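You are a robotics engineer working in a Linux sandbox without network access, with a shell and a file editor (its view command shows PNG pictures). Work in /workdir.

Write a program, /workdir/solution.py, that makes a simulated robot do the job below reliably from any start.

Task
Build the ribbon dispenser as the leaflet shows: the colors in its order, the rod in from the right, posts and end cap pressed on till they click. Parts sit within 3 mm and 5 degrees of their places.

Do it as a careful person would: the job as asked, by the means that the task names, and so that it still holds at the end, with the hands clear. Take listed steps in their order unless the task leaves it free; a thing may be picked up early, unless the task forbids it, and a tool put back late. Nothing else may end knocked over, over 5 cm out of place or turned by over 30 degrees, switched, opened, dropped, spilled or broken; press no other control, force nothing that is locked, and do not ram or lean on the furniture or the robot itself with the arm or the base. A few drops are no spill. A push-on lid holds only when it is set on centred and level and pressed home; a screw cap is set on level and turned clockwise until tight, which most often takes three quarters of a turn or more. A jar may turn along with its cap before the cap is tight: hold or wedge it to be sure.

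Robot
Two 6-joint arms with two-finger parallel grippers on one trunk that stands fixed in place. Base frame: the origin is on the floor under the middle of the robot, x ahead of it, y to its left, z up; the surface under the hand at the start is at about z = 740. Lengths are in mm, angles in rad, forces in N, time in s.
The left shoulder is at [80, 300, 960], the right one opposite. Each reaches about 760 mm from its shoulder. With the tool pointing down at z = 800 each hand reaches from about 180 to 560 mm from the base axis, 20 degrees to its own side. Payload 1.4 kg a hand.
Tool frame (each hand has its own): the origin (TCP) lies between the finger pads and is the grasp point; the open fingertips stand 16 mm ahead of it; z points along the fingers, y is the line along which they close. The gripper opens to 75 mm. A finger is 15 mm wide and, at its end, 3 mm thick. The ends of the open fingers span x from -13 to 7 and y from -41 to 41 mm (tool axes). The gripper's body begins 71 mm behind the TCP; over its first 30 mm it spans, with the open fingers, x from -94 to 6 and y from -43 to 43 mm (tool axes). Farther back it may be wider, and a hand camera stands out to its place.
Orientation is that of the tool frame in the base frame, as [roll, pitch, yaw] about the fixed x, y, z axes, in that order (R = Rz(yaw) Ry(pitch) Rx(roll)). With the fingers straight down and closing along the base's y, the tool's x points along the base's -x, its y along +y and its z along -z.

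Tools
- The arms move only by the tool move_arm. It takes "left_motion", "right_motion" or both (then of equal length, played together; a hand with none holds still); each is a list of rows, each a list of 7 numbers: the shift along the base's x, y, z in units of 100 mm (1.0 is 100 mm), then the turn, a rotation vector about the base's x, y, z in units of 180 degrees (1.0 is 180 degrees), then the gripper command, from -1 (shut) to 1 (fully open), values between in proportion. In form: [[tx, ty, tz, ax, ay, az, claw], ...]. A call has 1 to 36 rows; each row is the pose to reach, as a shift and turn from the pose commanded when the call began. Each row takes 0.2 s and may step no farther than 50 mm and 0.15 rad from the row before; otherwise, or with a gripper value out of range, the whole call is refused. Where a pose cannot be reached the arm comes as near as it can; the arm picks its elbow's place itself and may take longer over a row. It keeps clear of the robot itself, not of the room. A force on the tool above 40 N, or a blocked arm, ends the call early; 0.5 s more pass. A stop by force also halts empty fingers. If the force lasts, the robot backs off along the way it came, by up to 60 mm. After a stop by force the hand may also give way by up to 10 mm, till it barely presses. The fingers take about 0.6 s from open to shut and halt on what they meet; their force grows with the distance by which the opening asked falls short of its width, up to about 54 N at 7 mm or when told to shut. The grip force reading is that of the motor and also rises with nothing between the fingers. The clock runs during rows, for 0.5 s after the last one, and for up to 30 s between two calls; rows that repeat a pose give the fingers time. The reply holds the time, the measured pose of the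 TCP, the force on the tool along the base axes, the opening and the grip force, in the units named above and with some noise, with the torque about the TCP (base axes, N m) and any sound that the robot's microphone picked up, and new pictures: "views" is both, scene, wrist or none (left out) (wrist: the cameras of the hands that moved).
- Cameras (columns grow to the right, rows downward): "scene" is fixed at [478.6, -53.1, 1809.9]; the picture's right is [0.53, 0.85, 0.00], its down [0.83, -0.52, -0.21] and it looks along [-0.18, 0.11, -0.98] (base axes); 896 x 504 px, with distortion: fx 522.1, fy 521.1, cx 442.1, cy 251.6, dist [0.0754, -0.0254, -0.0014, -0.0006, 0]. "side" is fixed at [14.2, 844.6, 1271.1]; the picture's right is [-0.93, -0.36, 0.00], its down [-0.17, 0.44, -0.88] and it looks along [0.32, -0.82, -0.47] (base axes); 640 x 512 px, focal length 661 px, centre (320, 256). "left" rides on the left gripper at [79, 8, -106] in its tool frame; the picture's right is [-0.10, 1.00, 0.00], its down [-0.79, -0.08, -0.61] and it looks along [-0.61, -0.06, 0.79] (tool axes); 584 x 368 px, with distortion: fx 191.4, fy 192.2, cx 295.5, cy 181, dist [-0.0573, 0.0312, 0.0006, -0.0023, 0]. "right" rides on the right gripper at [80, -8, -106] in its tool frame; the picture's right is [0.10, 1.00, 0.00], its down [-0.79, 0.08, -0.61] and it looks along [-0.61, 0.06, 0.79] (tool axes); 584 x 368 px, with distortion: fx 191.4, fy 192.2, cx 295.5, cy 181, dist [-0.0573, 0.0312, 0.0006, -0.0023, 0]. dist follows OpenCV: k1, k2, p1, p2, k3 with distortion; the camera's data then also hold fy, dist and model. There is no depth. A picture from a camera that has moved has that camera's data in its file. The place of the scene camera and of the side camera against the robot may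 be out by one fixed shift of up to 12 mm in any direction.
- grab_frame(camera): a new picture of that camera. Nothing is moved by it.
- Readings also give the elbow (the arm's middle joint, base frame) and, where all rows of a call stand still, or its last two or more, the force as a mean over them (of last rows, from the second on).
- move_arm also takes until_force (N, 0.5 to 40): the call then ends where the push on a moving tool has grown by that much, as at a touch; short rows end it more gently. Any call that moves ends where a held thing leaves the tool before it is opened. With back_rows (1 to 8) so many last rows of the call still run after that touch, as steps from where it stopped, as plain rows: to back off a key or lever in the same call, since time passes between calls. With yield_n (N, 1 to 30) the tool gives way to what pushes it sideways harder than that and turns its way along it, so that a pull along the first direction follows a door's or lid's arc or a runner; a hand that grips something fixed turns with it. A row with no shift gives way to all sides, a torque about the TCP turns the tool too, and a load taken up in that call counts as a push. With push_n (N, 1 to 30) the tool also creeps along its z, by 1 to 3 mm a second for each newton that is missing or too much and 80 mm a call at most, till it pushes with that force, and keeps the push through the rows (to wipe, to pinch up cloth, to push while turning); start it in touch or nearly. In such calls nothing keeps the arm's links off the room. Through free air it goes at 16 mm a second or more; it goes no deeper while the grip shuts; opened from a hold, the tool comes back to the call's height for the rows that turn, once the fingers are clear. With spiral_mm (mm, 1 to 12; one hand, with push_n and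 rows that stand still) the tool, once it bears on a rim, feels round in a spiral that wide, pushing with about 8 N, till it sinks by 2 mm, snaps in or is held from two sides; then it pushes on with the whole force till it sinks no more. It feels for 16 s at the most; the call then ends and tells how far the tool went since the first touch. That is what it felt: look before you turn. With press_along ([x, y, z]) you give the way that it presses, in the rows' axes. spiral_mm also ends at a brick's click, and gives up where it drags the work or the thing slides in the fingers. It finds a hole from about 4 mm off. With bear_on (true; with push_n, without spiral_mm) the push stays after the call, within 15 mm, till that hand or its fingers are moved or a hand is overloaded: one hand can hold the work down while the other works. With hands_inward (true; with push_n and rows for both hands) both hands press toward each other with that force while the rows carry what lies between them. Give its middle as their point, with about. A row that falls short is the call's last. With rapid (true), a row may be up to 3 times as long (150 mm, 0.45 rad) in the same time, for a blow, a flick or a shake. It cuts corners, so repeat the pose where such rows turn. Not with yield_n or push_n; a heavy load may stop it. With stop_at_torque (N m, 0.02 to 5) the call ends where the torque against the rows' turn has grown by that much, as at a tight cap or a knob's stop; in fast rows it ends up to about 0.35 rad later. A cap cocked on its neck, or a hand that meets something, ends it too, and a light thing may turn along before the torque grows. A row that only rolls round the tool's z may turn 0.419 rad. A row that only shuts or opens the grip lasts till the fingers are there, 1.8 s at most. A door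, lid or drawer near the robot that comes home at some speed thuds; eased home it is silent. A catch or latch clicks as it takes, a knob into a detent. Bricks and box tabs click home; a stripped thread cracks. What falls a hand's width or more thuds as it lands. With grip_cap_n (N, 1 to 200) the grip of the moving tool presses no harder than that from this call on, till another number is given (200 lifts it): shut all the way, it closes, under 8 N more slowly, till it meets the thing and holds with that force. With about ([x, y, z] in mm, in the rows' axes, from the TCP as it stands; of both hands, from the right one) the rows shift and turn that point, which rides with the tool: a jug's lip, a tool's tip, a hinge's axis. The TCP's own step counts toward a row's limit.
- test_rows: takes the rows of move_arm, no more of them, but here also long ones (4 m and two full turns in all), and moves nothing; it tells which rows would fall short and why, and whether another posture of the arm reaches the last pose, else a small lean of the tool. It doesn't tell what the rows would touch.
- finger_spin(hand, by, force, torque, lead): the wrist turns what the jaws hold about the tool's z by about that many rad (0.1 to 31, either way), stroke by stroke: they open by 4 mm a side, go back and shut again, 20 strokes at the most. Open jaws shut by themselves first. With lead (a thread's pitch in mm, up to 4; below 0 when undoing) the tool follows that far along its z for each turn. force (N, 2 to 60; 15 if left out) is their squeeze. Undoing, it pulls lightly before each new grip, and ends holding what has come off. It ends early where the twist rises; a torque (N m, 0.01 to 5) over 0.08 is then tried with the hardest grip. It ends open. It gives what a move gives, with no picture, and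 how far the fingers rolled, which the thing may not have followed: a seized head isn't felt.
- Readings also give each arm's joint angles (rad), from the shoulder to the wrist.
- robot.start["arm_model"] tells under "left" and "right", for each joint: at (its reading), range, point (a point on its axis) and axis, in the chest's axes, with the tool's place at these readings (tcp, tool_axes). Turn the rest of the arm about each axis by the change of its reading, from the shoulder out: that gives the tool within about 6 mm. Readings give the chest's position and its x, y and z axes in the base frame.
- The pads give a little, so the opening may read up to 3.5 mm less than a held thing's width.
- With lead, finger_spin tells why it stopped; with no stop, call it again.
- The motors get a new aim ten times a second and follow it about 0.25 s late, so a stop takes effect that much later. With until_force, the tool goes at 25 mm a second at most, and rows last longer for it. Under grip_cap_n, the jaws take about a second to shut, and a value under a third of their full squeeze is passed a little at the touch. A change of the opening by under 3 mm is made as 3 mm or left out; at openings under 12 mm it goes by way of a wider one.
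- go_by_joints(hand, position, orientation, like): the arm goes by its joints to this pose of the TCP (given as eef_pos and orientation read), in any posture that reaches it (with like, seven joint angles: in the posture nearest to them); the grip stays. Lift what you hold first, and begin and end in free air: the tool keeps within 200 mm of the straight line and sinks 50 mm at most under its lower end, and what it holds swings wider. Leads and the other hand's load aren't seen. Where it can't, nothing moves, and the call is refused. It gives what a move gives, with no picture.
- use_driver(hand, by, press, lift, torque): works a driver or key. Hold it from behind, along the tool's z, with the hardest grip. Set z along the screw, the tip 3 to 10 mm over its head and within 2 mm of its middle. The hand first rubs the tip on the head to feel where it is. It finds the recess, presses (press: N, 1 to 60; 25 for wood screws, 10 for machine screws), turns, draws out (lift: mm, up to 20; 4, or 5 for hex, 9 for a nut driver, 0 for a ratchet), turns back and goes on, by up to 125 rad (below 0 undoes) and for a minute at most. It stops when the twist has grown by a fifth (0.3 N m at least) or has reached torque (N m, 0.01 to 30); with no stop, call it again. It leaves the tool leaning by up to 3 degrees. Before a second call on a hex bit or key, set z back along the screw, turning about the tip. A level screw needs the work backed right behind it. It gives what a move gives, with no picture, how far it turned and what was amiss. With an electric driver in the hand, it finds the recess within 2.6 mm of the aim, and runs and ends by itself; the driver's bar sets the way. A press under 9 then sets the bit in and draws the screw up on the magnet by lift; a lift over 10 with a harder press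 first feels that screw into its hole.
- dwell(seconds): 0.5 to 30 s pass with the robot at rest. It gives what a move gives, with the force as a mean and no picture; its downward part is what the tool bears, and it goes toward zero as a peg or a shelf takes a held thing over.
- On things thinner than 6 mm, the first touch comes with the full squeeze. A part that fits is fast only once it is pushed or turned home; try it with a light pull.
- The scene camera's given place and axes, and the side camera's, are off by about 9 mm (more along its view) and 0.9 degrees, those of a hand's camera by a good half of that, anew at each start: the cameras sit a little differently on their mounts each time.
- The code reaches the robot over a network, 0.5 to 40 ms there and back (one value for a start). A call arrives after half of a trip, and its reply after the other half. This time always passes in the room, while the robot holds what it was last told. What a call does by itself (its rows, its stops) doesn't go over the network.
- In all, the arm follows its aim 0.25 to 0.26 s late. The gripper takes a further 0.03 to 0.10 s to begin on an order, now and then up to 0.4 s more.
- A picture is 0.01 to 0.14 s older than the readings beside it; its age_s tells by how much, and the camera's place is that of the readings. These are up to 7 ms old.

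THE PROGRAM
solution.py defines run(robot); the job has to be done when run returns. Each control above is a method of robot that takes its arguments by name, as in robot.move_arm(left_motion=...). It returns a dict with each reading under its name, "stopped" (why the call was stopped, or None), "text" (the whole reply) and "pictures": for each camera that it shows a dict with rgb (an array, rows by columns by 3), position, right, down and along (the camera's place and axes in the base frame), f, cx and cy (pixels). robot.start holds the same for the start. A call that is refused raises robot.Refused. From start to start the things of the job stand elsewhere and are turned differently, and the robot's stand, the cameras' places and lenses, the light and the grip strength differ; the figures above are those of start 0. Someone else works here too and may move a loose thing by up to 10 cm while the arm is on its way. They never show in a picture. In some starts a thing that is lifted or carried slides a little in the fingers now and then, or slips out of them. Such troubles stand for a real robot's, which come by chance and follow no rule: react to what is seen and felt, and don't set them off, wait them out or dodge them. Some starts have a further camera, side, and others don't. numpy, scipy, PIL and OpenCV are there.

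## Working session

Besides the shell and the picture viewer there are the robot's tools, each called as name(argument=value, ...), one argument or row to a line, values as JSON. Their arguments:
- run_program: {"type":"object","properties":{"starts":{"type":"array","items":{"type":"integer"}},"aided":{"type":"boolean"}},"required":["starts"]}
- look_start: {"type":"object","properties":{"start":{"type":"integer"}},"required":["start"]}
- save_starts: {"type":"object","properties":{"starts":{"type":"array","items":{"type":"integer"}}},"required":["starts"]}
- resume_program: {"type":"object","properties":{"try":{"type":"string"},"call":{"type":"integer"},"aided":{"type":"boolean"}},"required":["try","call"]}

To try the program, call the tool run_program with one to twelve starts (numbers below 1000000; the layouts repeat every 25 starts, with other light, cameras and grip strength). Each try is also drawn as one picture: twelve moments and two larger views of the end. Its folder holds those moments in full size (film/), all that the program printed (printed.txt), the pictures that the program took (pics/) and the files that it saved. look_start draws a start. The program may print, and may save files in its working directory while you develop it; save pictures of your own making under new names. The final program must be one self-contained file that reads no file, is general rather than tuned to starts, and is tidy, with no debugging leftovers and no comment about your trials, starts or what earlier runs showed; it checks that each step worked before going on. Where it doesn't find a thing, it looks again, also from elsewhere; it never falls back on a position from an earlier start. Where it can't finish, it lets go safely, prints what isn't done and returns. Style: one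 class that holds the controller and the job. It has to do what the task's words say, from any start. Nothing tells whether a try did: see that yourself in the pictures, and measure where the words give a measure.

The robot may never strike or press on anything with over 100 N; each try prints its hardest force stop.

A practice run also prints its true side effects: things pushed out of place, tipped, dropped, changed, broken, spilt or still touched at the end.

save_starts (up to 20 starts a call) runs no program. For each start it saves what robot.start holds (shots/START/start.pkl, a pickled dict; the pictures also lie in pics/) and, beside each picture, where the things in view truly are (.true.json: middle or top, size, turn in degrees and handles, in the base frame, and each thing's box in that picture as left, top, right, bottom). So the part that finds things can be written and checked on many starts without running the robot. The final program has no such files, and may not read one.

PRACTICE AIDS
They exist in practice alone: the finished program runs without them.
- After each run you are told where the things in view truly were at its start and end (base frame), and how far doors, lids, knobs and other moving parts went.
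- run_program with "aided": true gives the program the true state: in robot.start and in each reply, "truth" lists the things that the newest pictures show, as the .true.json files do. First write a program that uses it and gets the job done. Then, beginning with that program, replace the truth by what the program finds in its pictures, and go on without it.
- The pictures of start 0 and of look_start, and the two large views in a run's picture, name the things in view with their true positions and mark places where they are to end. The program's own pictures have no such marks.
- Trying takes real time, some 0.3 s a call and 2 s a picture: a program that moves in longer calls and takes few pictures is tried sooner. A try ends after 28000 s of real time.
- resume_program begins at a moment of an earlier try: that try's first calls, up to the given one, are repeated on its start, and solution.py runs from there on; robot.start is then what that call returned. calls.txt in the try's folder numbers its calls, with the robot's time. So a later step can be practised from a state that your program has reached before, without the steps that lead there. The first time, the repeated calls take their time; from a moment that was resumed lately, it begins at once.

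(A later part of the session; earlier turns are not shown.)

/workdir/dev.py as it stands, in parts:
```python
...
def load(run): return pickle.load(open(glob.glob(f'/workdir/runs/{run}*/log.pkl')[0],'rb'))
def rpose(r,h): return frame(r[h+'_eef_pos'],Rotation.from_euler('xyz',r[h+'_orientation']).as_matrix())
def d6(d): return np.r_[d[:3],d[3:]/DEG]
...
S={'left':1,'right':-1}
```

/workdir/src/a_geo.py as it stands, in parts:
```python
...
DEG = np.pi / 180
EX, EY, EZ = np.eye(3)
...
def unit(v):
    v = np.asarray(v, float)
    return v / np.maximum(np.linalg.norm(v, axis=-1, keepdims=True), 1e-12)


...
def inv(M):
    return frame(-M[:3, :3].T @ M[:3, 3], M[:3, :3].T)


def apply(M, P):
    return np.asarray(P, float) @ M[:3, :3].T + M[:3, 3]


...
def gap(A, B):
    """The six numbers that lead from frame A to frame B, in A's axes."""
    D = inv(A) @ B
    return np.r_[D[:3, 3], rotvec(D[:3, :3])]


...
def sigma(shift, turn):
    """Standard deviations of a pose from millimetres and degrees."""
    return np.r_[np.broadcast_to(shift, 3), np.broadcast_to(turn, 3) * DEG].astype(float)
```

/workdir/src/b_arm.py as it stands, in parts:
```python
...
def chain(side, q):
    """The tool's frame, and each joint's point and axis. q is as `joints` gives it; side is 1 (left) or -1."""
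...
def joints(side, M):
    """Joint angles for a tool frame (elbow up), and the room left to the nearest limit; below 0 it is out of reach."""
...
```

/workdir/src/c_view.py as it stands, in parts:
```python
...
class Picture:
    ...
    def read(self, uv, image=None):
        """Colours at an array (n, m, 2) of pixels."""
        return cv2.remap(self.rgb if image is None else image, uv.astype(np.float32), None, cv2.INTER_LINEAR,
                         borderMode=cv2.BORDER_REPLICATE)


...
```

```bash
cd /workdir && cat geofit.py ba.py explib.py e2.py mont.py crop.py
```

```text
from dev import *
_init=Solid.__init__
def init(s,points,material,trust=1.0):
    _init(s,points,material,trust);s.raw=np.asarray(points,float)
    d=lambda P:np.linalg.norm(P[:,None]-s.raw[None],axis=2).argmin(1)
    s.ia,s.ib=d(s.ends[:,0]),d(s.ends[:,1])
Solid.__init__=init
P0=dict(bx=108,by=68,btop=28,pitch=42.5,sy=20,sw=7,sl=71,pegx=85,pegy=-48,pegr=3,pegtop=36,pegr2=2.2,ww=33,w0=8,w1=20,w1z=34,w2=18,w2z=36,
 dt=3,dw=35,dh=31,dr=10,hole=11,holer=5,sr=28,sh=15,fl=2,rr=27,bore=7,rh=105,rodr=4,tipr=1.5,tipl=8,hr=11,hf=91,cr=11,cr2=8,cch=3,ch=11,cb=4,
 pr=8,psh=5,pinr=2.8,pinz=12,pint=1.2,ph=15,pb=3.5,barx=98,bary=9,barz=4.5,bhx=85,bhr=3.6,Bx=130,By=110,Bz=8,rk=46,rky=-55,rko=6,rkw=5,rkl=70,rkz=20,nw=30,no=19,nl=8,nz=13,
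 ux=60,uw=10,ul=36,uz=16,v1=-70,v2=50,vw=10,vl=36,vz=20,vo=8,vc=7,vz2=25,cl=30,co=12,cw=6,cz=12,str=2.3,stz=16,st1=-80,st2=-10,sty=-70,edge=0)
LV=[16,13,8,0,-12,-25,-40,-52]
for i,z in enumerate(LV):
    P0[f'fa{i}']=np.interp(-z,[-16,-13,-8,20,50],[-3,-7,-10,-28,-60]);P0[f'fb{i}']=np.interp(-z,[-16,-8,20],[4,6,7]);P0[f'fi{i}']=np.interp(-z,[-16,0,60],[0,0,2]);P0[f'fo{i}']=np.interp(-z,[-16,-8,20,50],[2,3.5,10,20])
def shapes(p):
    g=type('G',(),p);R={}
    SX=g.pitch*np.arange(-2,3);BX=(SX[1:]+SX[:-1])/2
    R['base']=[box((-g.bx,g.bx),(-g.by,g.by),(0,g.btop),'wood')]+[box(about(x,g.sw),about(g.sy,g.sl),(g.btop-1,g.btop+.05),'slot') for x in SX]+[prism(about(x,g.ww),[(g.sy+s*y,z) for y,z in((g.w0,g.btop),(g.w1,g.btop),(g.w1,g.w1z),(g.w2,g.w2z))],'wood',1) for x in BX for s in(-1,1)]+[lathe([(g.btop,g.pegr),(g.pegtop-1,g.pegr),(g.pegtop,g.pegr2)],'brass',(x,g.pegy,0)) for x in(-g.pegx,g.pegx)]
    corner=[(s*(g.dw-g.dr+g.dr*np.cos(a)),g.dh-g.dr+g.dr*np.sin(a)) for s in(-1,1) for a in np.linspace(0,np.pi/2,5)]
    R['div']=[prism((-g.dt,g.dt),corner+[(-g.dw,-g.dh),(g.dw,-g.dh)],'white'),lathe([(-g.dt-.05,g.holer),(g.dt+.05,g.holer)],'unknown',(0,0,g.hole),0,0,12)]
    for c in('pink','green','yellow','purple'):
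        w=g.sh;R[c]=[lathe([(-w+g.fl,g.rr),(w-g.fl,g.rr)],c,axis=0,sides=36),lathe([(-w,g.sr),(-w+g.fl,g.sr)],'card',axis=0,sides=36),lathe([(w-g.fl,g.sr),(w,g.sr)],'card',axis=0,sides=36),lathe([(-w-.05,g.bore),(w+.05,g.bore)],'bore',axis=0)]
    R['rod']=[lathe([(-g.rh,g.tipr),(-g.rh+g.tipl,g.rodr),(g.hf,g.rodr)],'steel',axis=0),lathe([(g.hf,g.hr),(g.rh,g.hr)],'steel',axis=0)]
    R['cap']=[lathe([(-g.ch,g.cr2),(-g.ch+g.cch,g.cr),(g.ch,g.cr)],'walnut',axis=0),lathe([(0,g.cb),(g.ch+.05,g.cb)],'bore',axis=0,trust=.3)]
    R['post']=[lathe([(-g.ph,g.pr),(g.psh,g.pr)],'brass'),lathe([(g.psh,g.pinr),(g.pinz,g.pinr),(g.ph,g.pint)],'brass',sides=12),lathe([(-g.ph-.05,g.pb),(0,g.pb)],'bore',trust=.3,sides=12)]
    R['bar']=[box((-g.barx,g.barx),(-g.bary,g.bary),(-g.barz,g.barz),'walnut')]+[lathe([(-g.barz-.05,g.bhr),(g.barz+.05,g.bhr)],'bore',(u,0,0),trust=.5,sides=12) for u in(-g.bhx,g.bhx)]
    pl=lambda:box((-g.Bx,g.Bx),(-g.By,g.By),(0,g.Bz),'felt')
    R['sb']=[pl()]+[box(about(x+s*g.rko,g.rkw),about(g.rky,g.rkl),(g.Bz,g.rkz),'holder',.5) for x in g.rk*np.arange(-2,3) for s in(-1,1)]+[box(about(x,g.nw),about(NEST_Y+s*g.no,g.nl),(g.Bz,g.nz),'holder',.3) for x in NEST_X for s in(-1,1)]
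    s=[pl()]+[box(about(x,g.uw),about(5,g.ul),(g.Bz,g.uz),'holder',.5) for x in(-g.ux,g.ux)]
    for x in(g.v1,g.v2): s+=[box(about(x,g.vw),about(71,g.vl),(g.Bz,g.vz),'holder',.5)]+[box(about(x,g.vw),about(71+k*g.vo,g.vc),(g.vz,g.vz2),'holder',.5) for k in(-1,1)]
    s+=[box(about(75,g.cl),about(-70+k*g.co,g.cw),(g.Bz,g.cz),'holder',.5) for k in(-1,1)]+[lathe([(g.Bz,g.str),(g.stz,g.str)],'holder',(x,g.sty,0),trust=.5,sides=12) for x in(g.st1,g.st2)]
    R['rb']=s
    for k in(-1,1):
        R[f'f{k}']=[Solid([(p[f'f{a}{j}'],k*p[f'f{b}{j}'] if (a,b)!=('a','o') else k*(p[f'fi{j}']+1.5),LV[j]) for j in(i,i+1) for a in'ab' for b in'io'],'hand') for i in range(len(LV)-1)]+[box((-92,7),sorted((k*1,k*22)),(-70,-53),'hand',0)]
    return R
def derivs(p):
    R=shapes(p);D={k:[np.zeros((*s.raw.shape,len(p))) for s in v] for k,v in R.items()}
    Solid.__init__=lambda s,points,*a,**k:setattr(s,'raw',np.asarray(points,float))
    for i,n in enumerate(p):
        R2=shapes({**p,n:p[n]+.01})
        for k in R:
            for j,(a,b) in enumerate(zip(R[k],R2[k])): D[k][j][...,i]=(b.raw-a.raw)/.01
    Solid.__init__=init
    return R,D
def geojac(E,bodies,D,G,n):
    J=np.zeros((len(E.point),n))
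    for k,b in enumerate(bodies):
        for j,s in enumerate(b.solids):
            m=np.flatnonzero((E.body==k)&(E.piece==j))
            if not len(m):continue
            A=s.ends[:,0];V=s.ends[:,1]-A;w=E.point[m][:,None]-A;t=np.clip((w*V).sum(2)/(V*V).sum(1),0,1)
            e=np.linalg.norm(w-t[...,None]*V,axis=2).argmin(1);t=t[np.arange(len(m)),e][:,None,None]
            dP=D[b.kind][j][s.ia[e]]*(1-t)+D[b.kind][j][s.ib[e]]*t
            J[m]=np.einsum('nc,ncp->np',G[m]@b.pose[:3,:3],dP)
    return J
def setup(run):
    L=load(run);tr=L[0][1]['truth'];W=world(tr)
    for i,t in enumerate([t for t in tr if 'post' in t['name']]):
        W[f'p{i}']=Body('post',post_shape(),frame(t['centre'],rot(EZ*t['yaw']*DEG)@rot(EX*(90 if t['tilt']>45 else 0)*DEG)))
    for k,b in W.items(): b.kind={'d':'div'}.get(k[0],'post' if k in('p0','p1') else k)
    views=[];mount={}
    for tag,r in L:
        for h in S:
            if h in r.get('pictures',{}) and h+'_eef_pos' in r:
                pic=Picture(r['pictures'][h]);pic.rgb=pic.rgb.astype(np.float32);tool=rpose(r,h)
                v=type('V',(),{})();v.pic=pic;v.h=h;v.tag=tag;v.read=tool;v.w=r[h+'_grip_width'];v.r={k:x for k,x in r.items() if k not in('pictures','truth','text')}
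                v.tool=Body('tool',palm_shape(),tool.copy());v.cam=Body('cam',local=inv(tool)@pic.pose,parent=v.tool);v.nom=v.cam.local.copy()
                v.fs=[Body('f',finger_shape(s),frame([0,s*v.w/2,0]),v.tool) for s in(-1,1)]
                for f,s in zip(v.fs,(-1,1)):f.kind=f'f{s}'
                views.append(v)
    return W,views
if __name__=='__main__':
    runs=['004_start%d'%s for s in(0,2,3,8,10,12)];p=dict(P0);data=[]
    R,D=derivs(p)
    for run in runs:
        W,views=setup(run);B=list(W.values())
        for b in B+[f for v in views for f in v.fs]: b.solids=R[b.kind]
        for h in S:
            vs=[v for v in views if v.h==h];cam=Body('cam',local=vs[0].nom.copy(),parent=Body('t',local=vs[0].read))
            d=[]
            for v in vs[:8]:
                c=v.cam.local.copy();fit([(v.pic,v.cam,v.fs,v.fs+[v.tool])],{v.cam:sigma(5,.3)},(16,8,4));d.append(gap(c,v.cam.local));v.cam.local=c
            d=np.median(d,0);print(run,h,d6(d))
            for v in vs: v.cam.local=v.nom@nudge(d)
        for v in views:
            v.S=B+v.fs+[v.tool];best=None
            for k in range(4):
                v.tool.local=v.read@nudge(sigma(5,1.5)*np.random.randn(6)*(k>0))
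                fit([(v.pic,v.cam,[W['base'],W['rb'],W['sb']],v.S)],{v.tool:sigma(10,3)},(24,12,6))
                E=fit([(v.pic,v.cam,B,v.S)],{v.tool:sigma(10,3)},(5,3))[0];sc=E.suit.mean()
                if best is None or sc>best[0]:best=(sc,v.tool.local.copy())
                if sc>.55:break
            v.tool.local=best[1];v.sc=best[0]
        print(run,np.round([v.sc for v in views],1))
        pickle.dump(({k:b.local for k,b in W.items()},[(v.tool.local,v.cam.local,v.sc) for v in views]),open(f'tmp/init_{run}.pkl','wb'))
from geofit import *
import os
runs=['004_start%d'%s for s in(0,2,3,8,10,12)];p=dict(P0);names=list(p);n=len(p)
if os.path.exists('tmp/geo.pkl'): p.update(pickle.load(open('tmp/geo.pkl','rb')))
fixed='bx by dt dw dh sr sh rh hr cr ch pr ph barx bary barz Bx By pegtop hole holer'.split()
sg=np.array([.02 if k in fixed else 3 for k in names]);sg[names.index('fi0')]=.05;sg[names.index('fi1')]=.1
data=[]
for run in runs:
    W,views=setup(run);W0={k:b.local.copy() for k,b in W.items()};Wl,vl=pickle.load(open(f'tmp/init_{run}.pkl','rb'))
    for k in W:W[k].local=Wl[k]
    for v,(a,b,sc) in zip(views,vl): v.tool.local=a;v.cam.local=b;v.sc=sc;v.pic.rgb=v.pic.rgb.astype(np.uint8)
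    data.append((run,W,W0,views,{h:np.zeros(4) for h in S}))
import gc;gc.collect()
def osig(k):
    if k in('base','rb','sb'):return sigma((.4,.4,0.01),(0.001,0.001,.3))
    if k in('p0','p1'):return sigma(.5,(1,1,1))
    if k[0]=='d':return sigma((.3,.3,.05),(.05,.5,.2))
    if k in('bar','rod','cap'):return sigma(.5,(.05,.1,.1))
    return sigma(.5,(.01,.3,.3))
for it,reach in enumerate(eval(sys.argv[1])):
    R,D=derivs(p);Ag=np.diag(1/sg**2);bg=-np.array([p[k]-P0[k] for k in names])/sg**2;back=[];rs=[]
    for run,W,W0,views,K in data:
        B=list(W.values())
        for b in B+[f for v in views for f in v.fs]: b.solids=R[b.kind]
        m=6*len(B)+20;A=np.zeros((n+m,n+m));b_=np.zeros(n+m);vb=[]
        for i,k in enumerate(W):
            s=osig(k);sl=slice(n+6*i,n+6*i+6);A[sl,sl]+=np.diag(1/s**2);b_[sl]-=gap(W0[k],W[k].local)/s**2
        for j,h in enumerate(S):
            v=[v for v in views if v.h==h][0];s=np.r_[sigma(5,.5),.01,2,2,.005];sl=slice(n+m-20+10*j,n+m-10+10*j);A[sl,sl]+=np.diag(1/s**2);b_[sl]-=np.r_[gap(v.nom,v.cam.local),K[h]]/s**2
        for v in views:
            if v.sc<.35:continue
            u8=v.pic.rgb;v.pic.rgb=u8.astype(np.float32)
            bodies=B+v.fs;E=Edges(v.pic,v.cam.pose,bodies,bodies+[v.tool]);E.search(reach);v.pic.rgb=u8
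            J,G,X=jac(v.pic,v.cam.pose,E,bodies,B+[v.cam,v.tool],v.cam)
            o,s=E.match(np.zeros(len(G)),reach/3);w=s*E.trust*np.minimum(E.contrast/4,1)/1.0**2
            isf=E.body>=len(B);w[isf]*=.2;v.q=s[~isf].mean()
            uv=E.pixel-v.pic.centre;r2=((uv/v.pic.focal)**2).sum(1);JK=np.c_[(uv*E.normal).sum(1),E.normal,(uv*E.normal).sum(1)*r2]
            JJ=np.zeros((len(G),n+m));JJ[:,:n]=geojac(E,bodies,D,G,n);JJ[:,n:n+m-20]=J[:,:-12];j=list(S).index(v.h);JJ[:,n+m-20+10*j:n+m-10+10*j]=np.c_[J[:,-12:-6],JK]
            Jt=J[:,-6:];st=sigma(15,4);H=np.linalg.inv(Jt.T@(Jt*w[:,None])+np.diag(1/st**2));C=JJ.T@(Jt*w[:,None]);bt=Jt.T@(w*o)-gap(v.read,v.tool.local)/st**2
            A+=JJ.T@(JJ*w[:,None])-C@H@C.T;b_+=JJ.T@(w*o)-C@H@bt;vb.append((v,H,C,bt));v.H=H
            rs.append((np.sum(s[~isf]*o[~isf]**2),s[~isf].sum(),(~isf).sum(),np.sum(s[isf]*o[isf]**2),s[isf].sum(),isf.sum()))
        Hi=np.linalg.inv(A[n:,n:]);Ag+=A[:n,:n]-A[:n,n:]@Hi@A[n:,:n];bg+=b_[:n]-A[:n,n:]@Hi@b_[n:];back.append((Hi,A[n:,:n],b_[n:],vb))
    dg=np.linalg.solve(Ag,bg)
    for k,d in zip(names,dg):p[k]+=d
    for (run,W,W0,views,K),(Hi,Amn,bm,vb) in zip(data,back):
        dm=Hi@(bm-Amn@dg)
        for i,b in enumerate(W.values()): b.local=b.local@nudge(dm[6*i:6*i+6])
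        for j,h in enumerate(S):
            d=dm[len(dm)-20+10*j:][:10];K[h]+=d[6:]
            for v in views:
                if v.h==h: v.cam.local=v.cam.local@nudge(d[:6]);v.pic.focal*=1+d[6];v.pic.centre+=d[7:9];v.pic.lens[0]+=d[9]
        for v,H,C,bt in vb: v.tool.local=v.tool.local@nudge(H@(bt-C.T@np.r_[dg,dm]))
    r=np.sum(rs,0);print(it,reach,'rms',np.sqrt(r[0]/r[1]).round(3),(r[1]/r[2]).round(3),'fingers',np.sqrt(r[3]/r[4]).round(3),(r[4]/r[5]).round(3),flush=True)
pickle.dump(p,open('tmp/geo.pkl','wb'))
print(' '.join(f'{k}={v:.2f}' for k,v in p.items() if k not in fixed))
for run,W,W0,views,K in data:
    for h in S:
        v=[v for v in views if v.h==h][0];print(run,h,d6(gap(v.nom,v.cam.local)),K[h]*[100,1,1,100])
    pickle.dump(({k:b.local for k,b in W.items()},[(v.tool.local,v.cam.local,v.sc) for v in views]),open(f'tmp/init_{run}.pkl','wb'))
    pickle.dump([dict(h=v.h,tag=v.tag,read=v.read,cam=v.cam.pose,camread=v.pic.pose,tool=v.tool.local,H=getattr(v,'H',None),q=getattr(v,'q',0),r=v.r) for v in views],open(f'tmp/poses_{run}.pkl','wb'))
print({k:np.mean([gap(d[2][k],d[1][k].local)[:3] for d in data],0) for k in data[0][1] if k not in('base','sb','rb','p0','p1')})
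import pickle,time
np.set_printoptions(precision=2,suppress=True,linewidth=170)
S={'left':1,'right':-1}
class X:
    def __init__(s,robot):
        s.r=robot;s.last=robot.start;s.log=[('start',robot.start)];s.grip={'left':1.,'right':1.}
        s.cmd={h:s.pose(h) for h in('left','right')}
    def pose(s,h,r=None):
        r=r or s.last
        return frame(r[h+'_eef_pos'],Rotation.from_euler('xyz',r[h+'_orientation']).as_matrix())
    def rec(s,tag,r):
        r=dict(r);r['cmd']={h:s.cmd[h].copy() for h in s.cmd}
        s.log.append((tag,r))
        if 'left_eef_pos' in r: s.last=r
        return r
    def go(s,h,M,grip=None,step=30,astep=0.12,hold=0,tag='',quiet=False,**kw):
        C=s.cmd[h];dp=M[:3,3]-C[:3,3];dr=rotvec(M[:3,:3]@C[:3,:3].T)
        n=int(max(1,np.ceil(np.linalg.norm(dp)/step),np.ceil(np.linalg.norm(dr)/astep)))
        if grip is not None:s.grip[h]=grip
        rows=[[*(dp*k/n/100),*(dr*k/n/np.pi),s.grip[h]] for k in list(range(1,n+1))+[n]*hold]
        rows=[[float(x) for x in r] for r in rows]
        kw.setdefault('views','none')
        r=s.r.move_arm(**{h+'_motion':rows},**kw)
        s.cmd[h]=M.copy()
        r=s.rec(tag,r)
        P=s.pose(h)
        if not quiet: print(tag,h,'t',r['time_s'],'err',P[:3,3]-M[:3,3],np.degrees(rotvec(P[:3,:3]@M[:3,:3].T)),'F',r[h+'_contact_force'],'w',r[h+'_grip_width'],r[h+'_grip_force'],r['stopped'] or '')
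        return r
    def gbj(s,h,M,tag='gbj'):
        r=s.r.go_by_joints(hand=h,position=M[:3,3].tolist(),orientation=Rotation.from_matrix(M[:3,:3]).as_euler('xyz').tolist())
        s.cmd[h]=M.copy();return s.rec(tag,r)
    def grab(s,c,tag=''):
        return s.rec(tag,s.r.grab_frame(camera=c))
    def save(s):
        pickle.dump(s.log,open('log.pkl','wb'))
    def truth(s,name):
        return [t for t in (s.r.start['truth']) if name in t['name']]
def run(robot):
    x=X(robot);rng=np.random.default_rng(int(abs(robot.start['left_eef_pos'][0]*10)))
    try:
        home={h:frame([270,300*S[h],950],hand_axes(0)) for h in S}
        for h in S:
            r=x.gbj(h,home[h])
        print(r['text'])
        print(robot.test_rows(right_motion=[[0.1,0,0,0,0,0,1],[5,0,0,0,0,0,1]])['text'])
        base=np.array(x.truth('base')[0]['centre']);bar=np.array(x.truth('bar')[0]['centre']);sp=np.mean([t['centre'] for t in x.truth('divider')+x.truth('ribbon')],0)
        for h in S:
            M=frame([380,40*S[h],860],hand_axes(0,15*DEG))
            x.gbj(h,M,'f0');q0,m=joints(S[h],M)
            steps=[0.003]*10+[-0.003]*20+[0.003]*14+[0.001]*6+[-0.01,-0.01,-0.01,-0.001,-0.001,-0.001,0.03,-0.03,0.04,-0.04]
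            q=q0.copy()
            for k,d in enumerate(steps):
                q=q+d*np.array([1,1,-1,1,1,1])
                x.go(h,chain(S[h],q)[0],tag=f'f{k+1}',quiet=True)
            n=0
            while n<22:
                c=base if rng.random()<.4 else (sp if h=='left' else bar)
                z=rng.uniform(870,900) if c is sp else rng.uniform(830,900)
                yaw=rng.uniform(-100,100)*DEG
                p=np.array([c[0]+30*np.cos(yaw),c[1]+30*np.sin(yaw),z])+rng.normal(0,1,3)*[40,50,0]
                M=frame(p,hand_axes(yaw,rng.uniform(0,35)*DEG,rng.uniform(-110,110)*DEG))
                if joints(S[h],M)[1]<0.12 or p[0]>520 or p[0]<270: continue
                up=frame([*x.cmd[h][:2,3],900],x.cmd[h][:3,:3]);up2=frame([*p[:2],900],M[:3,:3])
                ok=True
                for t in np.linspace(0,1,12):
                    Mi=frame(up[:3,3]*(1-t)+t*up2[:3,3],rot(t*rotvec(M[:3,:3]@up[:3,:3].T))@up[:3,:3])
                    ok&=joints(S[h],Mi)[1]>0.03
                if not ok or np.linalg.norm(rotvec(M[:3,:3]@up[:3,:3].T))>2.6: continue
                x.go(h,up,tag='u',quiet=True);x.go(h,up2,tag='u',quiet=True,grip=float(rng.choice([1,1,.6,0,-.5,-.8])))
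                x.go(h,M,views='wrist',hold=2,tag=f'{h[0]}{n}');n+=1
            x.go(h,frame([*x.cmd[h][:2,3],900],x.cmd[h][:3,:3]),quiet=True)
            x.gbj(h,home[h])
    finally:
        x.save()
import sys,cv2,numpy as np
def mont(ims,cols,out,s=1):
    ims=[cv2.imread(i) if isinstance(i,str) else i for i in ims]
    if s!=1: ims=[cv2.resize(i,None,fx=s,fy=s,interpolation=cv2.INTER_CUBIC if s>1 else cv2.INTER_AREA) for i in ims]
    h=max(i.shape[0] for i in ims);w=max(i.shape[1] for i in ims)
    ims=[cv2.copyMakeBorder(i,0,h-i.shape[0],0,w-i.shape[1],cv2.BORDER_CONSTANT) for i in ims]
    while len(ims)%cols: ims.append(np.zeros_like(ims[0]))
    cv2.imwrite(out,np.vstack([np.hstack(ims[i:i+cols]) for i in range(0,len(ims),cols)]))
if __name__=='__main__':
    mont(sys.argv[4:],int(sys.argv[1]),sys.argv[3],float(sys.argv[2]))
import sys,cv2
def crop(path,x0,y0,x1,y1,s,out,rot=0):
    im=cv2.imread(path)[y0:y1,x0:x1]
    im=cv2.resize(im,None,fx=s,fy=s,interpolation=cv2.INTER_CUBIC)
    if rot: im=cv2.rotate(im,cv2.ROTATE_180)
    cv2.imwrite(out,im)
if __name__=='__main__':
    a=sys.argv
    crop(a[1],*map(int,a[2:6]),float(a[6]),a[7],len(a)>8)
```

View /workdir/start0/pics/000_scene.png

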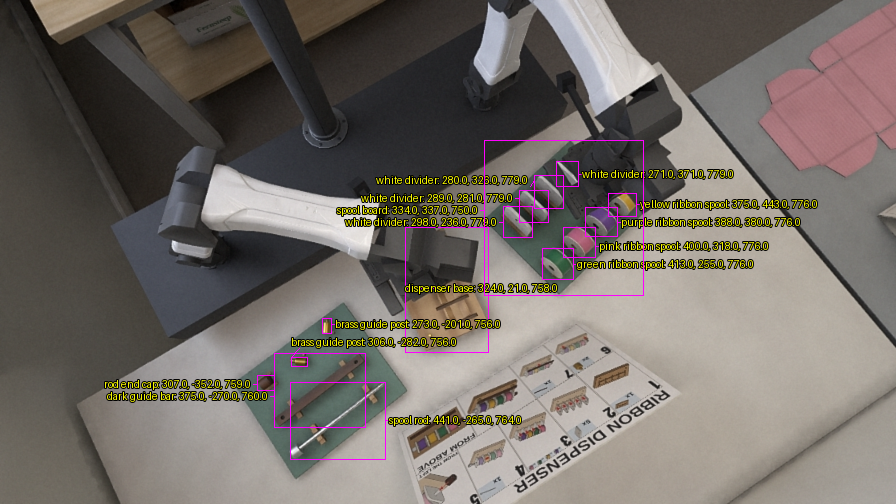

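View /workdir/start0/pics/000_right.png

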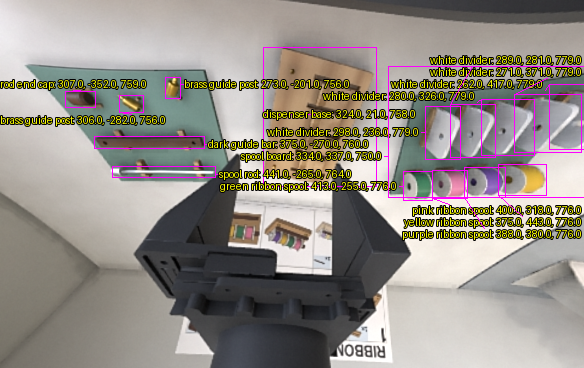

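```bash
cd /workdir && cat > armfit.py <<'EOF'
from dev import *
from scipy.optimize import least_squares
runs=['004_start%d'%s for s in(0,2,3,8,10,12)]
D=[]
for run in runs:
    P=pickle.load(open(f'tmp/poses_{run}.pkl','rb'));L=load(run)
    prev={}
    for h in S:
        last=None;dirs={};dr=np.zeros(6)
        for tag,r in L:
            if h+'_eef_pos' not in r: continue
            q=joints(S[h],rpose(r,h))[0]
            if last is not None: dr=np.clip(dr+(q-last)/0.02,-1,1)
            last=q;dirs[r['time_s']]=dr.copy()
        V=[v for v in P if v['h']==h and v['H'] is not None and v['q']>.4]
        for v in V:
            v['qq']=joints(S[h],v['read'])[0];v['dir']=dirs[v['r']['time_s']]
            v['nom']=inv(v['read'])@v['camread']
        D.append((run,h,V))
    print(run,L[0][1]['chest position'],np.round(np.array(L[0][1]['chest axes']).ravel(),4)[[1,2,5]]);del L
pickle.dump(D,open('tmp/armdata.pkl','wb'))
EOF
python3 armfit.py; python3 - <<'EOF'
import pickle,numpy as np
L=pickle.load(open('/workdir/shots/0/start.pkl','rb'))
print(L.keys()); print(L['arm_model']['left'])
EOF
```

```text
004_start0 [-0.1, -0.1, 959.9] [0. 0. 0.]
004_start2 [-0.2, 0.2, 960.1] [0. 0. 0.]
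004_start3 [-0.1, 0.2, 959.8] [0. 0. 0.]
004_start8 [0.1, 0.0, 959.9] [0. 0. 0.]
004_start10 [0.2, 0.2, 960.1] [0. 0. 0.]
004_start12 [-0.0, -0.1, 960.0] [0. 0. 0.]
dict_keys(['stopped', 'text', 'time_s', 'left_eef_pos', 'left_orientation', 'left_contact_force', 'left_torque', 'left_grip_width', 'left_grip_force', 'left_joint angles', 'left_elbow', 'right_eef_pos', 'right_orientation', 'right_contact_force', 'right_torque', 'right_grip_width', 'right_grip_force', 'right_joint angles', 'right_elbow', 'chest position', 'chest axes', 'pictures', 'arm_model'])
{'at': [-0.02601, 0.03456, 0.0, 1.76348, 1.34076, 1.56818, -0.03787], 'range': [[-2.58309, 3.01942], [-1.53589, 2.05949], [0.0, 0.0], [0.03491, 3.05433], [-1.53589, 1.53589], [0.03491, 3.10669], [-2.05949, 2.05949]], 'point': [[60.0, 300.0, -40.9], [80.0, 300.5, 0.0], [80.0, 300.5, 0.0], [89.1, 300.7, 263.8], [341.2, 307.3, 267.1], [380.9, 308.3, 193.3], [341.6, 307.2, 157.8]], 'axis': [[0.0, 0.0, -1.0], [-0.0259, 0.9997, 0.0], [0.0, 0.0, 0.0], [-0.0259, 0.9997, 0.0], [-0.0259, 0.9997, 0.0], [0.9997, 0.0259, 0.003], [-0.0031, 0.0026, 1.0]], 'slides': [False, False, False, False, False, False, False], 'tcp': [298.0, 307.4, 26.7], 'tool_axes': [[-0.9999, 0.012, -0.0031], [0.012, 0.9999, -0.0025], [0.0031, -0.0026, -1.0]]}
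```

```bash
cd /workdir && cat > armfit2.py <<'EOF'
from dev import *
D=pickle.load(open('tmp/armdata.pkl','rb'))
def feats(side,v):
    M,P,A=chain(side,v['qq'])
    Jq=np.vstack([np.cross(A,M[:3,3]-P).T,A.T])  # world twist at tcp
    R=M[:3,:3];T=np.kron(np.eye(2),R.T)
    Jq=T@Jq
    # arm base pose error
    Jb=T@np.block([[np.eye(3),np.cross(np.eye(3),M[:3,3]-P[0]).T],[np.zeros((3,3)),np.eye(3)]])
    cs=[(P[1]+P[2])/2,(P[2]+P[3])/2,P[3],apply(M,[-44,0,-110])];ms=[1.2,1.0,.4,1.0];first=[1,2,2,5]
    tq=np.array([sum(m*9.81e-3*np.cross(c-P[j],-EZ)@A[j] for c,m,f in zip(cs,ms,first) if j<=f) for j in range(6)])
    return Jq,Jb,tq,M,P,A
def run(use,verbose=False):
    out=[];pars=[]
    for run,h,V in D:
        X=[];Y=[];Ws=[]
        for v in V:
            Jq,Jb,tq,M,P,A=feats(S[h],v)
            y=gap(v['read'],v['cam']@inv(v['nom']))
            blocks=dict(mount=(np.eye(6),sigma(10,2)),off=(Jq,np.full(6,2*DEG)),base=(Jb,sigma(3,.5)),sag=(Jq*tq,np.array([1e-9,.01,.01,.03,.03,.03])),back=(Jq*v['dir'],np.full(6,.01)),
              scale=(Jq*(v['qq']-[0,.5,1.4,1,0,0]),np.full(6,.02)),sgn=(Jq*np.tanh(tq/.05),np.full(6,.01)),
              link=(np.c_[[np.r_[M[:3,:3].T@unit(d),0,0,0] for d in(P[2]-P[1],P[3]-P[2],P[4]-P[3])]].T,np.full(3,2.)),
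              sin=(np.c_[Jq*np.sin(v['qq']),Jq*np.cos(v['qq'])],np.full(12,.02)))
            X.append(np.hstack([blocks[k][0] for k in use]));sg=np.concatenate([blocks[k][1] for k in use]);Y.append(y)
            C=v['H']*.3+np.diag(sigma(.4,.1)**2);Ws.append(np.linalg.inv(C))
        X=np.array(X);Y=np.array(Y);Ws=np.array(Ws);w=np.ones(len(X))
        for it in range(5):
            A=np.einsum('n,nia,nij,njb->ab',w,X,Ws,X)+np.diag(1/sg**2);p=np.linalg.solve(A,np.einsum('n,nia,nij,nj->a',w,X,Ws,Y))
            r=Y-X@p;chi=np.einsum('ni,nij,nj->n',r,Ws,r);w=1/(1+chi/(2*np.median(chi)))
        # leave-one-out
        lo=[]
        for i in range(len(X)):
            ww=w.copy();ww[i]=0
            A=np.einsum('n,nia,nij,njb->ab',ww,X,Ws,X)+np.diag(1/sg**2);pi=np.linalg.solve(A,np.einsum('n,nia,nij,nj->a',ww,X,Ws,Y));lo.append(Y[i]-X[i]@pi)
        out.append(np.array(lo));pars.append(p)
        for v,ri in zip(V,r): v['res']=ri
    r=np.concatenate(out);print(use,'LOO mad',d6(1.48*np.median(abs(r),0)),'p90',d6(np.percentile(abs(r),90,0)))
    if verbose:
        pars=np.array(pars);i=0
        for k in use:
            n=len(blocks[k][1]);sc=np.r_[1,1,1,[1/DEG]*3] if k in('mount','base') else 1 if k=='link' else 1000
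            print(k);print(pars[:,i:i+n]*sc);print(' mean',(pars[:,i:i+n]*sc).mean(0),'sd',(pars[:,i:i+n]*sc).std(0));i+=n
if __name__=='__main__':
  print([len(d[2]) for d in D])
  for use in (['mount'],['mount','base'],['mount','base','off'],['mount','base','off','sag'],['mount','base','off','back'],['mount','base','off','scale'],['mount','base','off','sgn'],['mount','base','off','link'],['mount','base','off','sin'],['mount','base','off','sag','back'],['mount','base','off','sag','sgn'],['mount','base','off','sag','scale'],['mount','base','off','sag','scale','back','sgn','link']): run(use)
EOF
python3 armfit2.py
```

```text
[23, 23, 23, 23, 23, 23, 23, 23, 23, 18, 23, 23]
['mount'] LOO mad [2.07 1.89 1.57 0.77 0.98 0.31] p90 [6.01 4.84 3.29 2.53 1.72 1.05]
['mount', 'base'] LOO mad [1.62 1.57 1.63 0.47 0.55 0.23] p90 [4.32 4.86 4.04 1.21 1.23 0.43]
['mount', 'base', 'off'] LOO mad [0.76 0.84 0.43 0.17 0.14 0.17] p90 [1.19 1.27 0.91 0.25 0.28 0.23]
['mount', 'base', 'off', 'sag'] LOO mad [0.67 0.75 0.33 0.1  0.12 0.17] p90 [1.25 1.25 0.73 0.17 0.2  0.22]
['mount', 'base', 'off', 'back'] LOO mad [0.46 0.48 0.36 0.11 0.14 0.09] p90 [0.93 1.02 0.68 0.22 0.25 0.15]
['mount', 'base', 'off', 'scale'] LOO mad [0.71 0.69 0.36 0.11 0.14 0.13] p90 [1.14 1.2  0.71 0.19 0.19 0.21]
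['mount', 'base', 'off', 'sgn'] LOO mad [0.73 0.83 0.4  0.1  0.13 0.17] p90 [1.18 1.24 0.87 0.18 0.22 0.22]
['mount', 'base', 'off', 'link'] LOO mad [0.75 0.71 0.44 0.16 0.15 0.17] p90 [1.25 1.25 0.88 0.24 0.28 0.22]
['mount', 'base', 'off', 'sin'] LOO mad [0.72 0.72 0.39 0.11 0.13 0.14] p90 [1.23 1.19 0.7  0.19 0.2  0.23]
['mount', 'base', 'off', 'sag', 'back'] LOO mad [0.36 0.46 0.31 0.1  0.11 0.08] p90 [0.84 0.86 0.66 0.17 0.2  0.14]
['mount', 'base', 'off', 'sag', 'sgn'] LOO mad [0.64 0.77 0.33 0.1  0.12 0.17] p90 [1.15 1.18 0.78 0.17 0.2  0.21]
['mount', 'base', 'off', 'sag', 'scale'] LOO mad [0.68 0.71 0.37 0.11 0.12 0.13] p90 [1.19 1.19 0.69 0.17 0.2  0.21]
['mount', 'base', 'off', 'sag', 'scale', 'back', 'sgn', 'link'] LOO mad [0.37 0.45 0.3  0.1  0.11 0.07] p90 [0.81 0.76 0.64 0.17 0.19 0.14]
```

```bash
cd /workdir && python3 -c "
from armfit2 import *
run(['mount','off','sag','back'])
run(['mount','off','sag','back','sgn'])
run(['mount','base','off','sag','back'],True)
"
```

```text
['mount', 'off', 'sag', 'back'] LOO mad [1.19 1.4  0.87 0.25 0.29 0.16] p90 [3.13 3.6  2.4  0.48 0.54 0.44]
['mount', 'off', 'sag', 'back', 'sgn'] LOO mad [1.1  1.4  0.88 0.25 0.29 0.17] p90 [3.13 3.45 2.36 0.5  0.56 0.44]
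['mount', 'base', 'off', 'sag', 'back'] LOO mad [0.36 0.46 0.31 0.1  0.11 0.08] p90 [0.84 0.86 0.66 0.17 0.2  0.14]
mount
[[ -5.89  -1.73  -1.89   0.29  -0.42   1.28]
 [  2.82   7.25  -6.93   0.35  -0.24   0.11]
 [  8.09  -0.94 -11.94   0.32   0.27   1.  ]
 [  0.1    4.65  -3.64  -0.34   0.26   0.84]
 [ -5.     2.88   1.86   0.03  -0.16   0.34]
 [-11.7    4.49   0.38  -0.15  -0.49   0.4 ]
 [ -0.24   5.06  -1.25  -0.08   0.18   0.85]
 [  0.07   3.88  -1.28  -0.46   0.13   1.48]
 [  9.98   4.66 -13.88   0.39  -0.04  -0.92]
 [ -5.11  -3.26  -2.47   0.49  -0.38   1.36]
 [ -3.16  -6.96   4.46   0.32  -0.13   0.46]
 [ -2.33   4.41   2.18  -0.62  -0.01  -1.63]]
 mean [-1.03  2.03 -2.87  0.05 -0.09  0.47] sd [5.76 4.06 5.32 0.35 0.25 0.89]
base
[[ 10.79   0.66  -3.66   0.02  -0.66  -0.01]
 [ -0.15  -0.75  -2.47  -0.02  -0.87  -0.01]
 [  0.69  -1.68   0.05   0.14  -1.14  -0.01]
 [ -3.18   0.25  -0.44  -0.02  -1.11   0.03]
 [-12.59   0.98   1.33   0.24  -1.18   0.03]
 [  3.55  -1.94  -3.48  -0.11  -0.65  -0.02]
 [ -2.09  -2.89  -0.35   0.02  -0.71  -0.01]
 [  0.29  -2.     0.12  -0.02  -0.64   0.01]
 [  8.61   4.46  -1.86  -0.02  -0.71   0.01]
 [ 19.28  -3.24  -7.08  -0.3   -0.61   0.01]
 [ 15.42   1.37  -2.88   0.22  -0.9   -0.  ]
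 [  4.75   2.21  -0.55   0.09  -0.65   0.03]]
 mean [ 3.78 -0.21 -1.77  0.02 -0.82  0.01] sd [8.35 2.19 2.2  0.14 0.21 0.02]
off
[[ -2.25   1.42  -0.54  46.08  -2.46  21.4 ]
 [ -1.44   4.87  -8.79   1.3    0.78   5.9 ]
 [ -2.68   8.36   5.55  -6.5   10.88  17.  ]
 [  9.01  17.7  -10.89 -12.71 -31.28  17.17]
 [  7.75  10.43  -0.86 -57.08 -24.38   7.55]
 [ -6.09   9.89  -9.76  21.74  17.61   9.35]
 [ -2.06   3.99   9.34  -7.6   16.72  17.54]
 [  3.97   4.3    4.    -8.28 -16.38  27.87]
 [  2.52  14.74  -5.02  41.   -12.61 -13.6 ]
 [  2.48   7.58 -12.92 109.55  -7.46  22.06]
 [ -0.73   0.95   3.87  52.38  -9.57   4.34]
 [  8.66  12.8   -9.76  23.47 -30.35 -26.11]]
 mean [ 1.59  8.09 -2.98 16.94 -7.37  9.21] sd [ 4.75  5.04  7.2  40.53 16.15 14.89]
sag
[[ 0.    0.68  0.52  8.73  9.04 -0.  ]
 [ 0.    0.54  2.03  7.7  17.25  0.  ]
 [ 0.    0.68  0.99  4.78 14.65 -0.  ]
 [ 0.    0.31  1.79  9.81 14.69 -0.  ]
 [ 0.    0.54  1.17  6.88 15.08  0.  ]
 [ 0.    0.34  0.3   6.53 15.99  0.  ]
 [ 0.    0.76 -1.77 12.33 15.93 -0.  ]
 [ 0.    0.33  1.33  3.9  11.64 -0.  ]
 [ 0.   -0.    0.02 11.02 13.76 -0.  ]
 [ 0.    0.95 -2.04  7.6  18.51  0.  ]
 [ 0.    0.76  1.84 10.41 12.07 -0.  ]
 [ 0.    0.44  1.6  13.06 16.36 -0.  ]]
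 mean [ 0.    0.53  0.65  8.56 14.58 -0.  ] sd [0.   0.25 1.29 2.74 2.52 0.  ]
back
[[-2.08 -0.12  0.91  0.08 -1.31 -0.8 ]
 [-2.06  0.18  0.01 -0.64 -0.51  0.  ]
 [-2.27 -0.1  -0.1  -0.32 -0.69 -0.7 ]
 [-2.22 -0.42 -0.32 -0.33 -0.9  -0.81]
 [-2.33  0.27  0.61 -0.01 -0.99 -0.59]
 [-2.    0.11 -0.84 -2.29 -0.62 -0.77]
 [-2.13 -0.21 -0.32  0.19 -0.56 -0.58]
 [-2.42  0.06  0.12  0.2  -0.32 -0.71]
 [-2.32 -0.75 -0.08 -1.29 -0.11 -0.45]
 [-2.7  -1.84 -4.38 -4.93  1.26 -0.63]
 [-1.96 -0.4  -0.04 -2.27 -1.47  0.04]
 [-1.61 -0.3  -0.12  0.43  0.22 -0.8 ]]
 mean [-2.18 -0.29 -0.38 -0.93 -0.5  -0.57] sd [0.26 0.54 1.28 1.5  0.7  0.28]
```

```bash
cd /workdir && python3 - <<'EOF'
import re
s=open('armfit2.py').read()
s=s.replace("sin=(np.c_","attcp=(np.vstack([np.zeros((3,6)),Jq[3:]]),np.full(6,2*DEG)),wrot=(np.vstack([np.zeros((3,3)),M[:3,:3].T]),np.full(3,2*DEG)),shift=(Jb[:,:3],np.full(3,10.)),brot=(Jb[:,3:],np.full(3,1*DEG)),bsag=(Jb[:,3:]*sum(m*9.81e-3*np.cross(c-P[0],-EZ) for c,m in zip([(P[1]+P[2])/2,(P[2]+P[3])/2,P[3],apply(M,[-44,0,-110])],[1.2,1,.4,1])),np.full(3,.005)),sin=(np.c_")
s=s.replace("1 if k=='link'","1 if k in('link','shift')")
open('armfit2.py','w').write(s)
EOF
python3 -c "
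from armfit2 import *
b=['mount','off','sag','back']
for e in (['shift'],['brot'],['attcp'],['wrot'],['attcp','brot'],['attcp','wrot'],['shift','brot'],['shift','bsag'],['shift','wrot'],['shift','brot','bsag'],['shift','brot','attcp'],['shift','brot','link'],['shift','brot','scale'],['shift','brot','sgn'],['shift','brot','sin']): run(b+e)
run(b+['shift','brot'],True)
"
```

```text
['mount', 'off', 'sag', 'back', 'shift'] LOO mad [0.51 0.58 0.71 0.21 0.23 0.13] p90 [1.01 1.02 1.4  0.4  0.38 0.25]
['mount', 'off', 'sag', 'back', 'brot'] LOO mad [1.01 1.23 0.61 0.18 0.17 0.11] p90 [2.93 3.43 1.52 0.44 0.48 0.32]
['mount', 'off', 'sag', 'back', 'attcp'] LOO mad [1.13 1.34 0.9  0.24 0.27 0.16] p90 [3.04 3.39 2.41 0.47 0.48 0.41]
['mount', 'off', 'sag', 'back', 'wrot'] LOO mad [1.19 1.33 0.94 0.14 0.17 0.14] p90 [3.08 3.43 2.47 0.33 0.38 0.4 ]
['mount', 'off', 'sag', 'back', 'attcp', 'brot'] LOO mad [1.01 1.17 0.61 0.15 0.16 0.12] p90 [2.79 3.46 1.71 0.38 0.37 0.29]
['mount', 'off', 'sag', 'back', 'attcp', 'wrot'] LOO mad [1.09 1.39 0.85 0.13 0.16 0.14] p90 [3.05 3.25 2.37 0.32 0.33 0.37]
['mount', 'off', 'sag', 'back', 'shift', 'brot'] LOO mad [0.36 0.44 0.28 0.1  0.11 0.08] p90 [0.85 0.86 0.65 0.18 0.2  0.14]
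['mount', 'off', 'sag', 'back', 'shift', 'bsag'] LOO mad [0.41 0.49 0.41 0.11 0.14 0.1 ] p90 [0.92 0.92 0.86 0.23 0.23 0.16]
['mount', 'off', 'sag', 'back', 'shift', 'wrot'] LOO mad [0.47 0.54 0.74 0.11 0.11 0.09] p90 [0.92 0.97 1.33 0.19 0.21 0.15]
['mount', 'off', 'sag', 'back', 'shift', 'brot', 'bsag'] LOO mad [0.37 0.43 0.27 0.09 0.12 0.08] p90 [0.86 0.82 0.61 0.18 0.21 0.14]
['mount', 'off', 'sag', 'back', 'shift', 'brot', 'attcp'] LOO mad [0.4  0.47 0.33 0.1  0.11 0.08] p90 [0.83 0.89 0.67 0.17 0.2  0.14]
['mount', 'off', 'sag', 'back', 'shift', 'brot', 'link'] LOO mad [0.41 0.48 0.31 0.1  0.11 0.08] p90 [0.85 0.77 0.61 0.18 0.19 0.14]
['mount', 'off', 'sag', 'back', 'shift', 'brot', 'scale'] LOO mad [0.38 0.45 0.3  0.1  0.1  0.07] p90 [0.84 0.88 0.6  0.18 0.19 0.15]
['mount', 'off', 'sag', 'back', 'shift', 'brot', 'sgn'] LOO mad [0.35 0.44 0.28 0.09 0.11 0.08] p90 [0.79 0.77 0.62 0.17 0.18 0.14]
['mount', 'off', 'sag', 'back', 'shift', 'brot', 'sin'] LOO mad [0.4  0.45 0.29 0.1  0.1  0.08] p90 [0.84 0.84 0.66 0.18 0.19 0.15]
['mount', 'off', 'sag', 'back', 'shift', 'brot'] LOO mad [0.36 0.44 0.28 0.1  0.11 0.08] p90 [0.85 0.86 0.65 0.18 0.2  0.14]
mount
[[ -5.9   -1.73  -2.     0.29  -0.42   1.28]
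 [  2.81   7.27  -7.04   0.35  -0.23   0.11]
 [  8.08  -0.93 -11.91   0.32   0.27   1.  ]
 [  0.09   4.65  -3.61  -0.34   0.26   0.84]
 [ -5.02   2.88   2.01   0.02  -0.15   0.35]
 [-11.73   4.48   0.1   -0.15  -0.49   0.4 ]
 [ -0.24   5.06  -1.27  -0.08   0.18   0.85]
 [  0.06   3.89  -1.27  -0.46   0.13   1.48]
 [  9.94   4.66 -14.02   0.39  -0.04  -0.93]
 [ -5.17  -3.23  -3.48   0.47  -0.36   1.41]
 [ -3.17  -6.98   4.27   0.32  -0.13   0.46]
 [ -2.33   4.41   2.16  -0.62  -0.01  -1.63]]
 mean [-1.05  2.03 -3.    0.04 -0.08  0.47] sd [5.76 4.06 5.31 0.35 0.25 0.9 ]
off
[[ -1.99  -0.04   1.    47.61  -2.42  21.36]
 [ -1.33   3.75  -7.32   3.27   0.94   5.85]
 [ -2.33   9.5    5.46  -6.62  10.86  16.97]
 [  7.62  18.41 -11.11 -12.32 -31.28  17.15]
 [  6.67  11.88  -2.16 -57.63 -24.52   7.6 ]
 [ -5.06   8.21  -7.79  24.58  17.57   9.42]
 [ -1.69   4.38   9.17  -7.4   16.68  17.58]
 [  3.42   4.9    3.92  -8.35 -16.39  27.9 ]
 [  1.92  11.47  -1.72  43.42 -12.46 -13.73]
 [  3.29 -10.76   1.5  119.19  -7.53  22.81]
 [ -0.62  -0.81   5.28  53.9   -9.53   4.35]
 [  7.35  12.34  -9.21  23.66 -30.34 -26.11]]
 mean [ 1.44  6.1  -1.08 18.61 -7.37  9.26] sd [ 4.06  7.35  6.3  42.74 16.15 14.96]
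sag
[[ 0.    0.76  0.01  8.93  8.66 -0.  ]
 [ 0.    0.64  1.34  8.47 17.11  0.  ]
 [ 0.    0.66  1.01  4.7  15.46 -0.  ]
 [ 0.    0.31  1.7   9.93 14.92 -0.  ]
 [ 0.    0.47  1.45  6.8  15.95  0.  ]
 [ 0.    0.46 -0.53  7.12 15.16  0.  ]
 [ 0.    0.76 -1.81 12.38 15.67 -0.  ]
 [ 0.    0.32  1.32  3.91 11.82 -0.  ]
 [ 0.    0.15 -0.76 11.64 13.86 -0.  ]
 [ 0.    1.77 -5.04  8.48 18.25  0.  ]
 [ 0.    0.86  1.39 10.59 11.58 -0.  ]
 [ 0.    0.47  1.51 13.14 16.57 -0.  ]]
 mean [ 0.    0.64  0.13  8.84 14.58 -0.  ] sd [0.   0.4  1.9  2.77 2.59 0.  ]
back
[[-2.05 -0.13  0.85 -0.05 -1.29 -0.81]
 [-2.06  0.06  0.08 -0.84 -0.47 -0.  ]
 [-2.28 -0.11 -0.06 -0.26 -0.76 -0.69]
 [-2.22 -0.42 -0.31 -0.38 -0.91 -0.81]
 [-2.37  0.29  0.63  0.01 -0.99 -0.58]
 [-1.98 -0.03 -0.83 -2.4  -0.59 -0.78]
 [-2.15 -0.22 -0.32  0.17 -0.59 -0.58]
 [-2.43  0.07  0.12  0.2  -0.31 -0.71]
 [-2.27 -0.7  -0.07 -1.25 -0.07 -0.47]
 [-2.56 -1.97 -4.73 -5.73  1.33 -0.69]
 [-1.88 -0.42 -0.03 -2.3  -1.42 -0.02]
 [-1.58 -0.31 -0.13  0.42  0.24 -0.77]]
 mean [-2.15 -0.32 -0.4  -1.03 -0.49 -0.58] sd [0.25 0.56 1.37 1.68 0.71 0.27]
shift
[[ 10.89   0.67  -4.24]
 [ -0.19  -0.73  -3.21]
 [  0.66  -1.66   0.1 ]
 [ -3.26   0.26  -0.52]
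 [-12.74   0.99   1.61]
 [  3.61  -1.97  -4.57]
 [ -2.14  -2.92  -0.43]
 [  0.26  -2.04   0.15]
 [  8.92   4.61  -2.85]
 [ 21.07  -3.53 -12.28]
 [ 15.57   1.37  -3.55]
 [  4.81   2.24  -0.68]]
 mean [ 3.96 -0.23 -2.54] sd [8.71 2.26 3.5 ]
brot
[[  0.28 -11.45  -0.5 ]
 [ -0.32 -15.67  -0.33]
 [  2.15 -20.91  -0.58]
 [ -0.17 -19.94   1.91]
 [  4.11 -21.04   1.67]
 [ -1.78 -11.76  -1.26]
 [  0.37 -12.65  -0.42]
 [ -0.3  -11.5    0.86]
 [ -0.42 -12.54   0.48]
 [ -5.91 -10.67   0.82]
 [  3.82 -15.62  -0.15]
 [  1.64 -11.45   1.84]]
 mean [  0.29 -14.6    0.36] sd [2.52 3.8  1.02]
```

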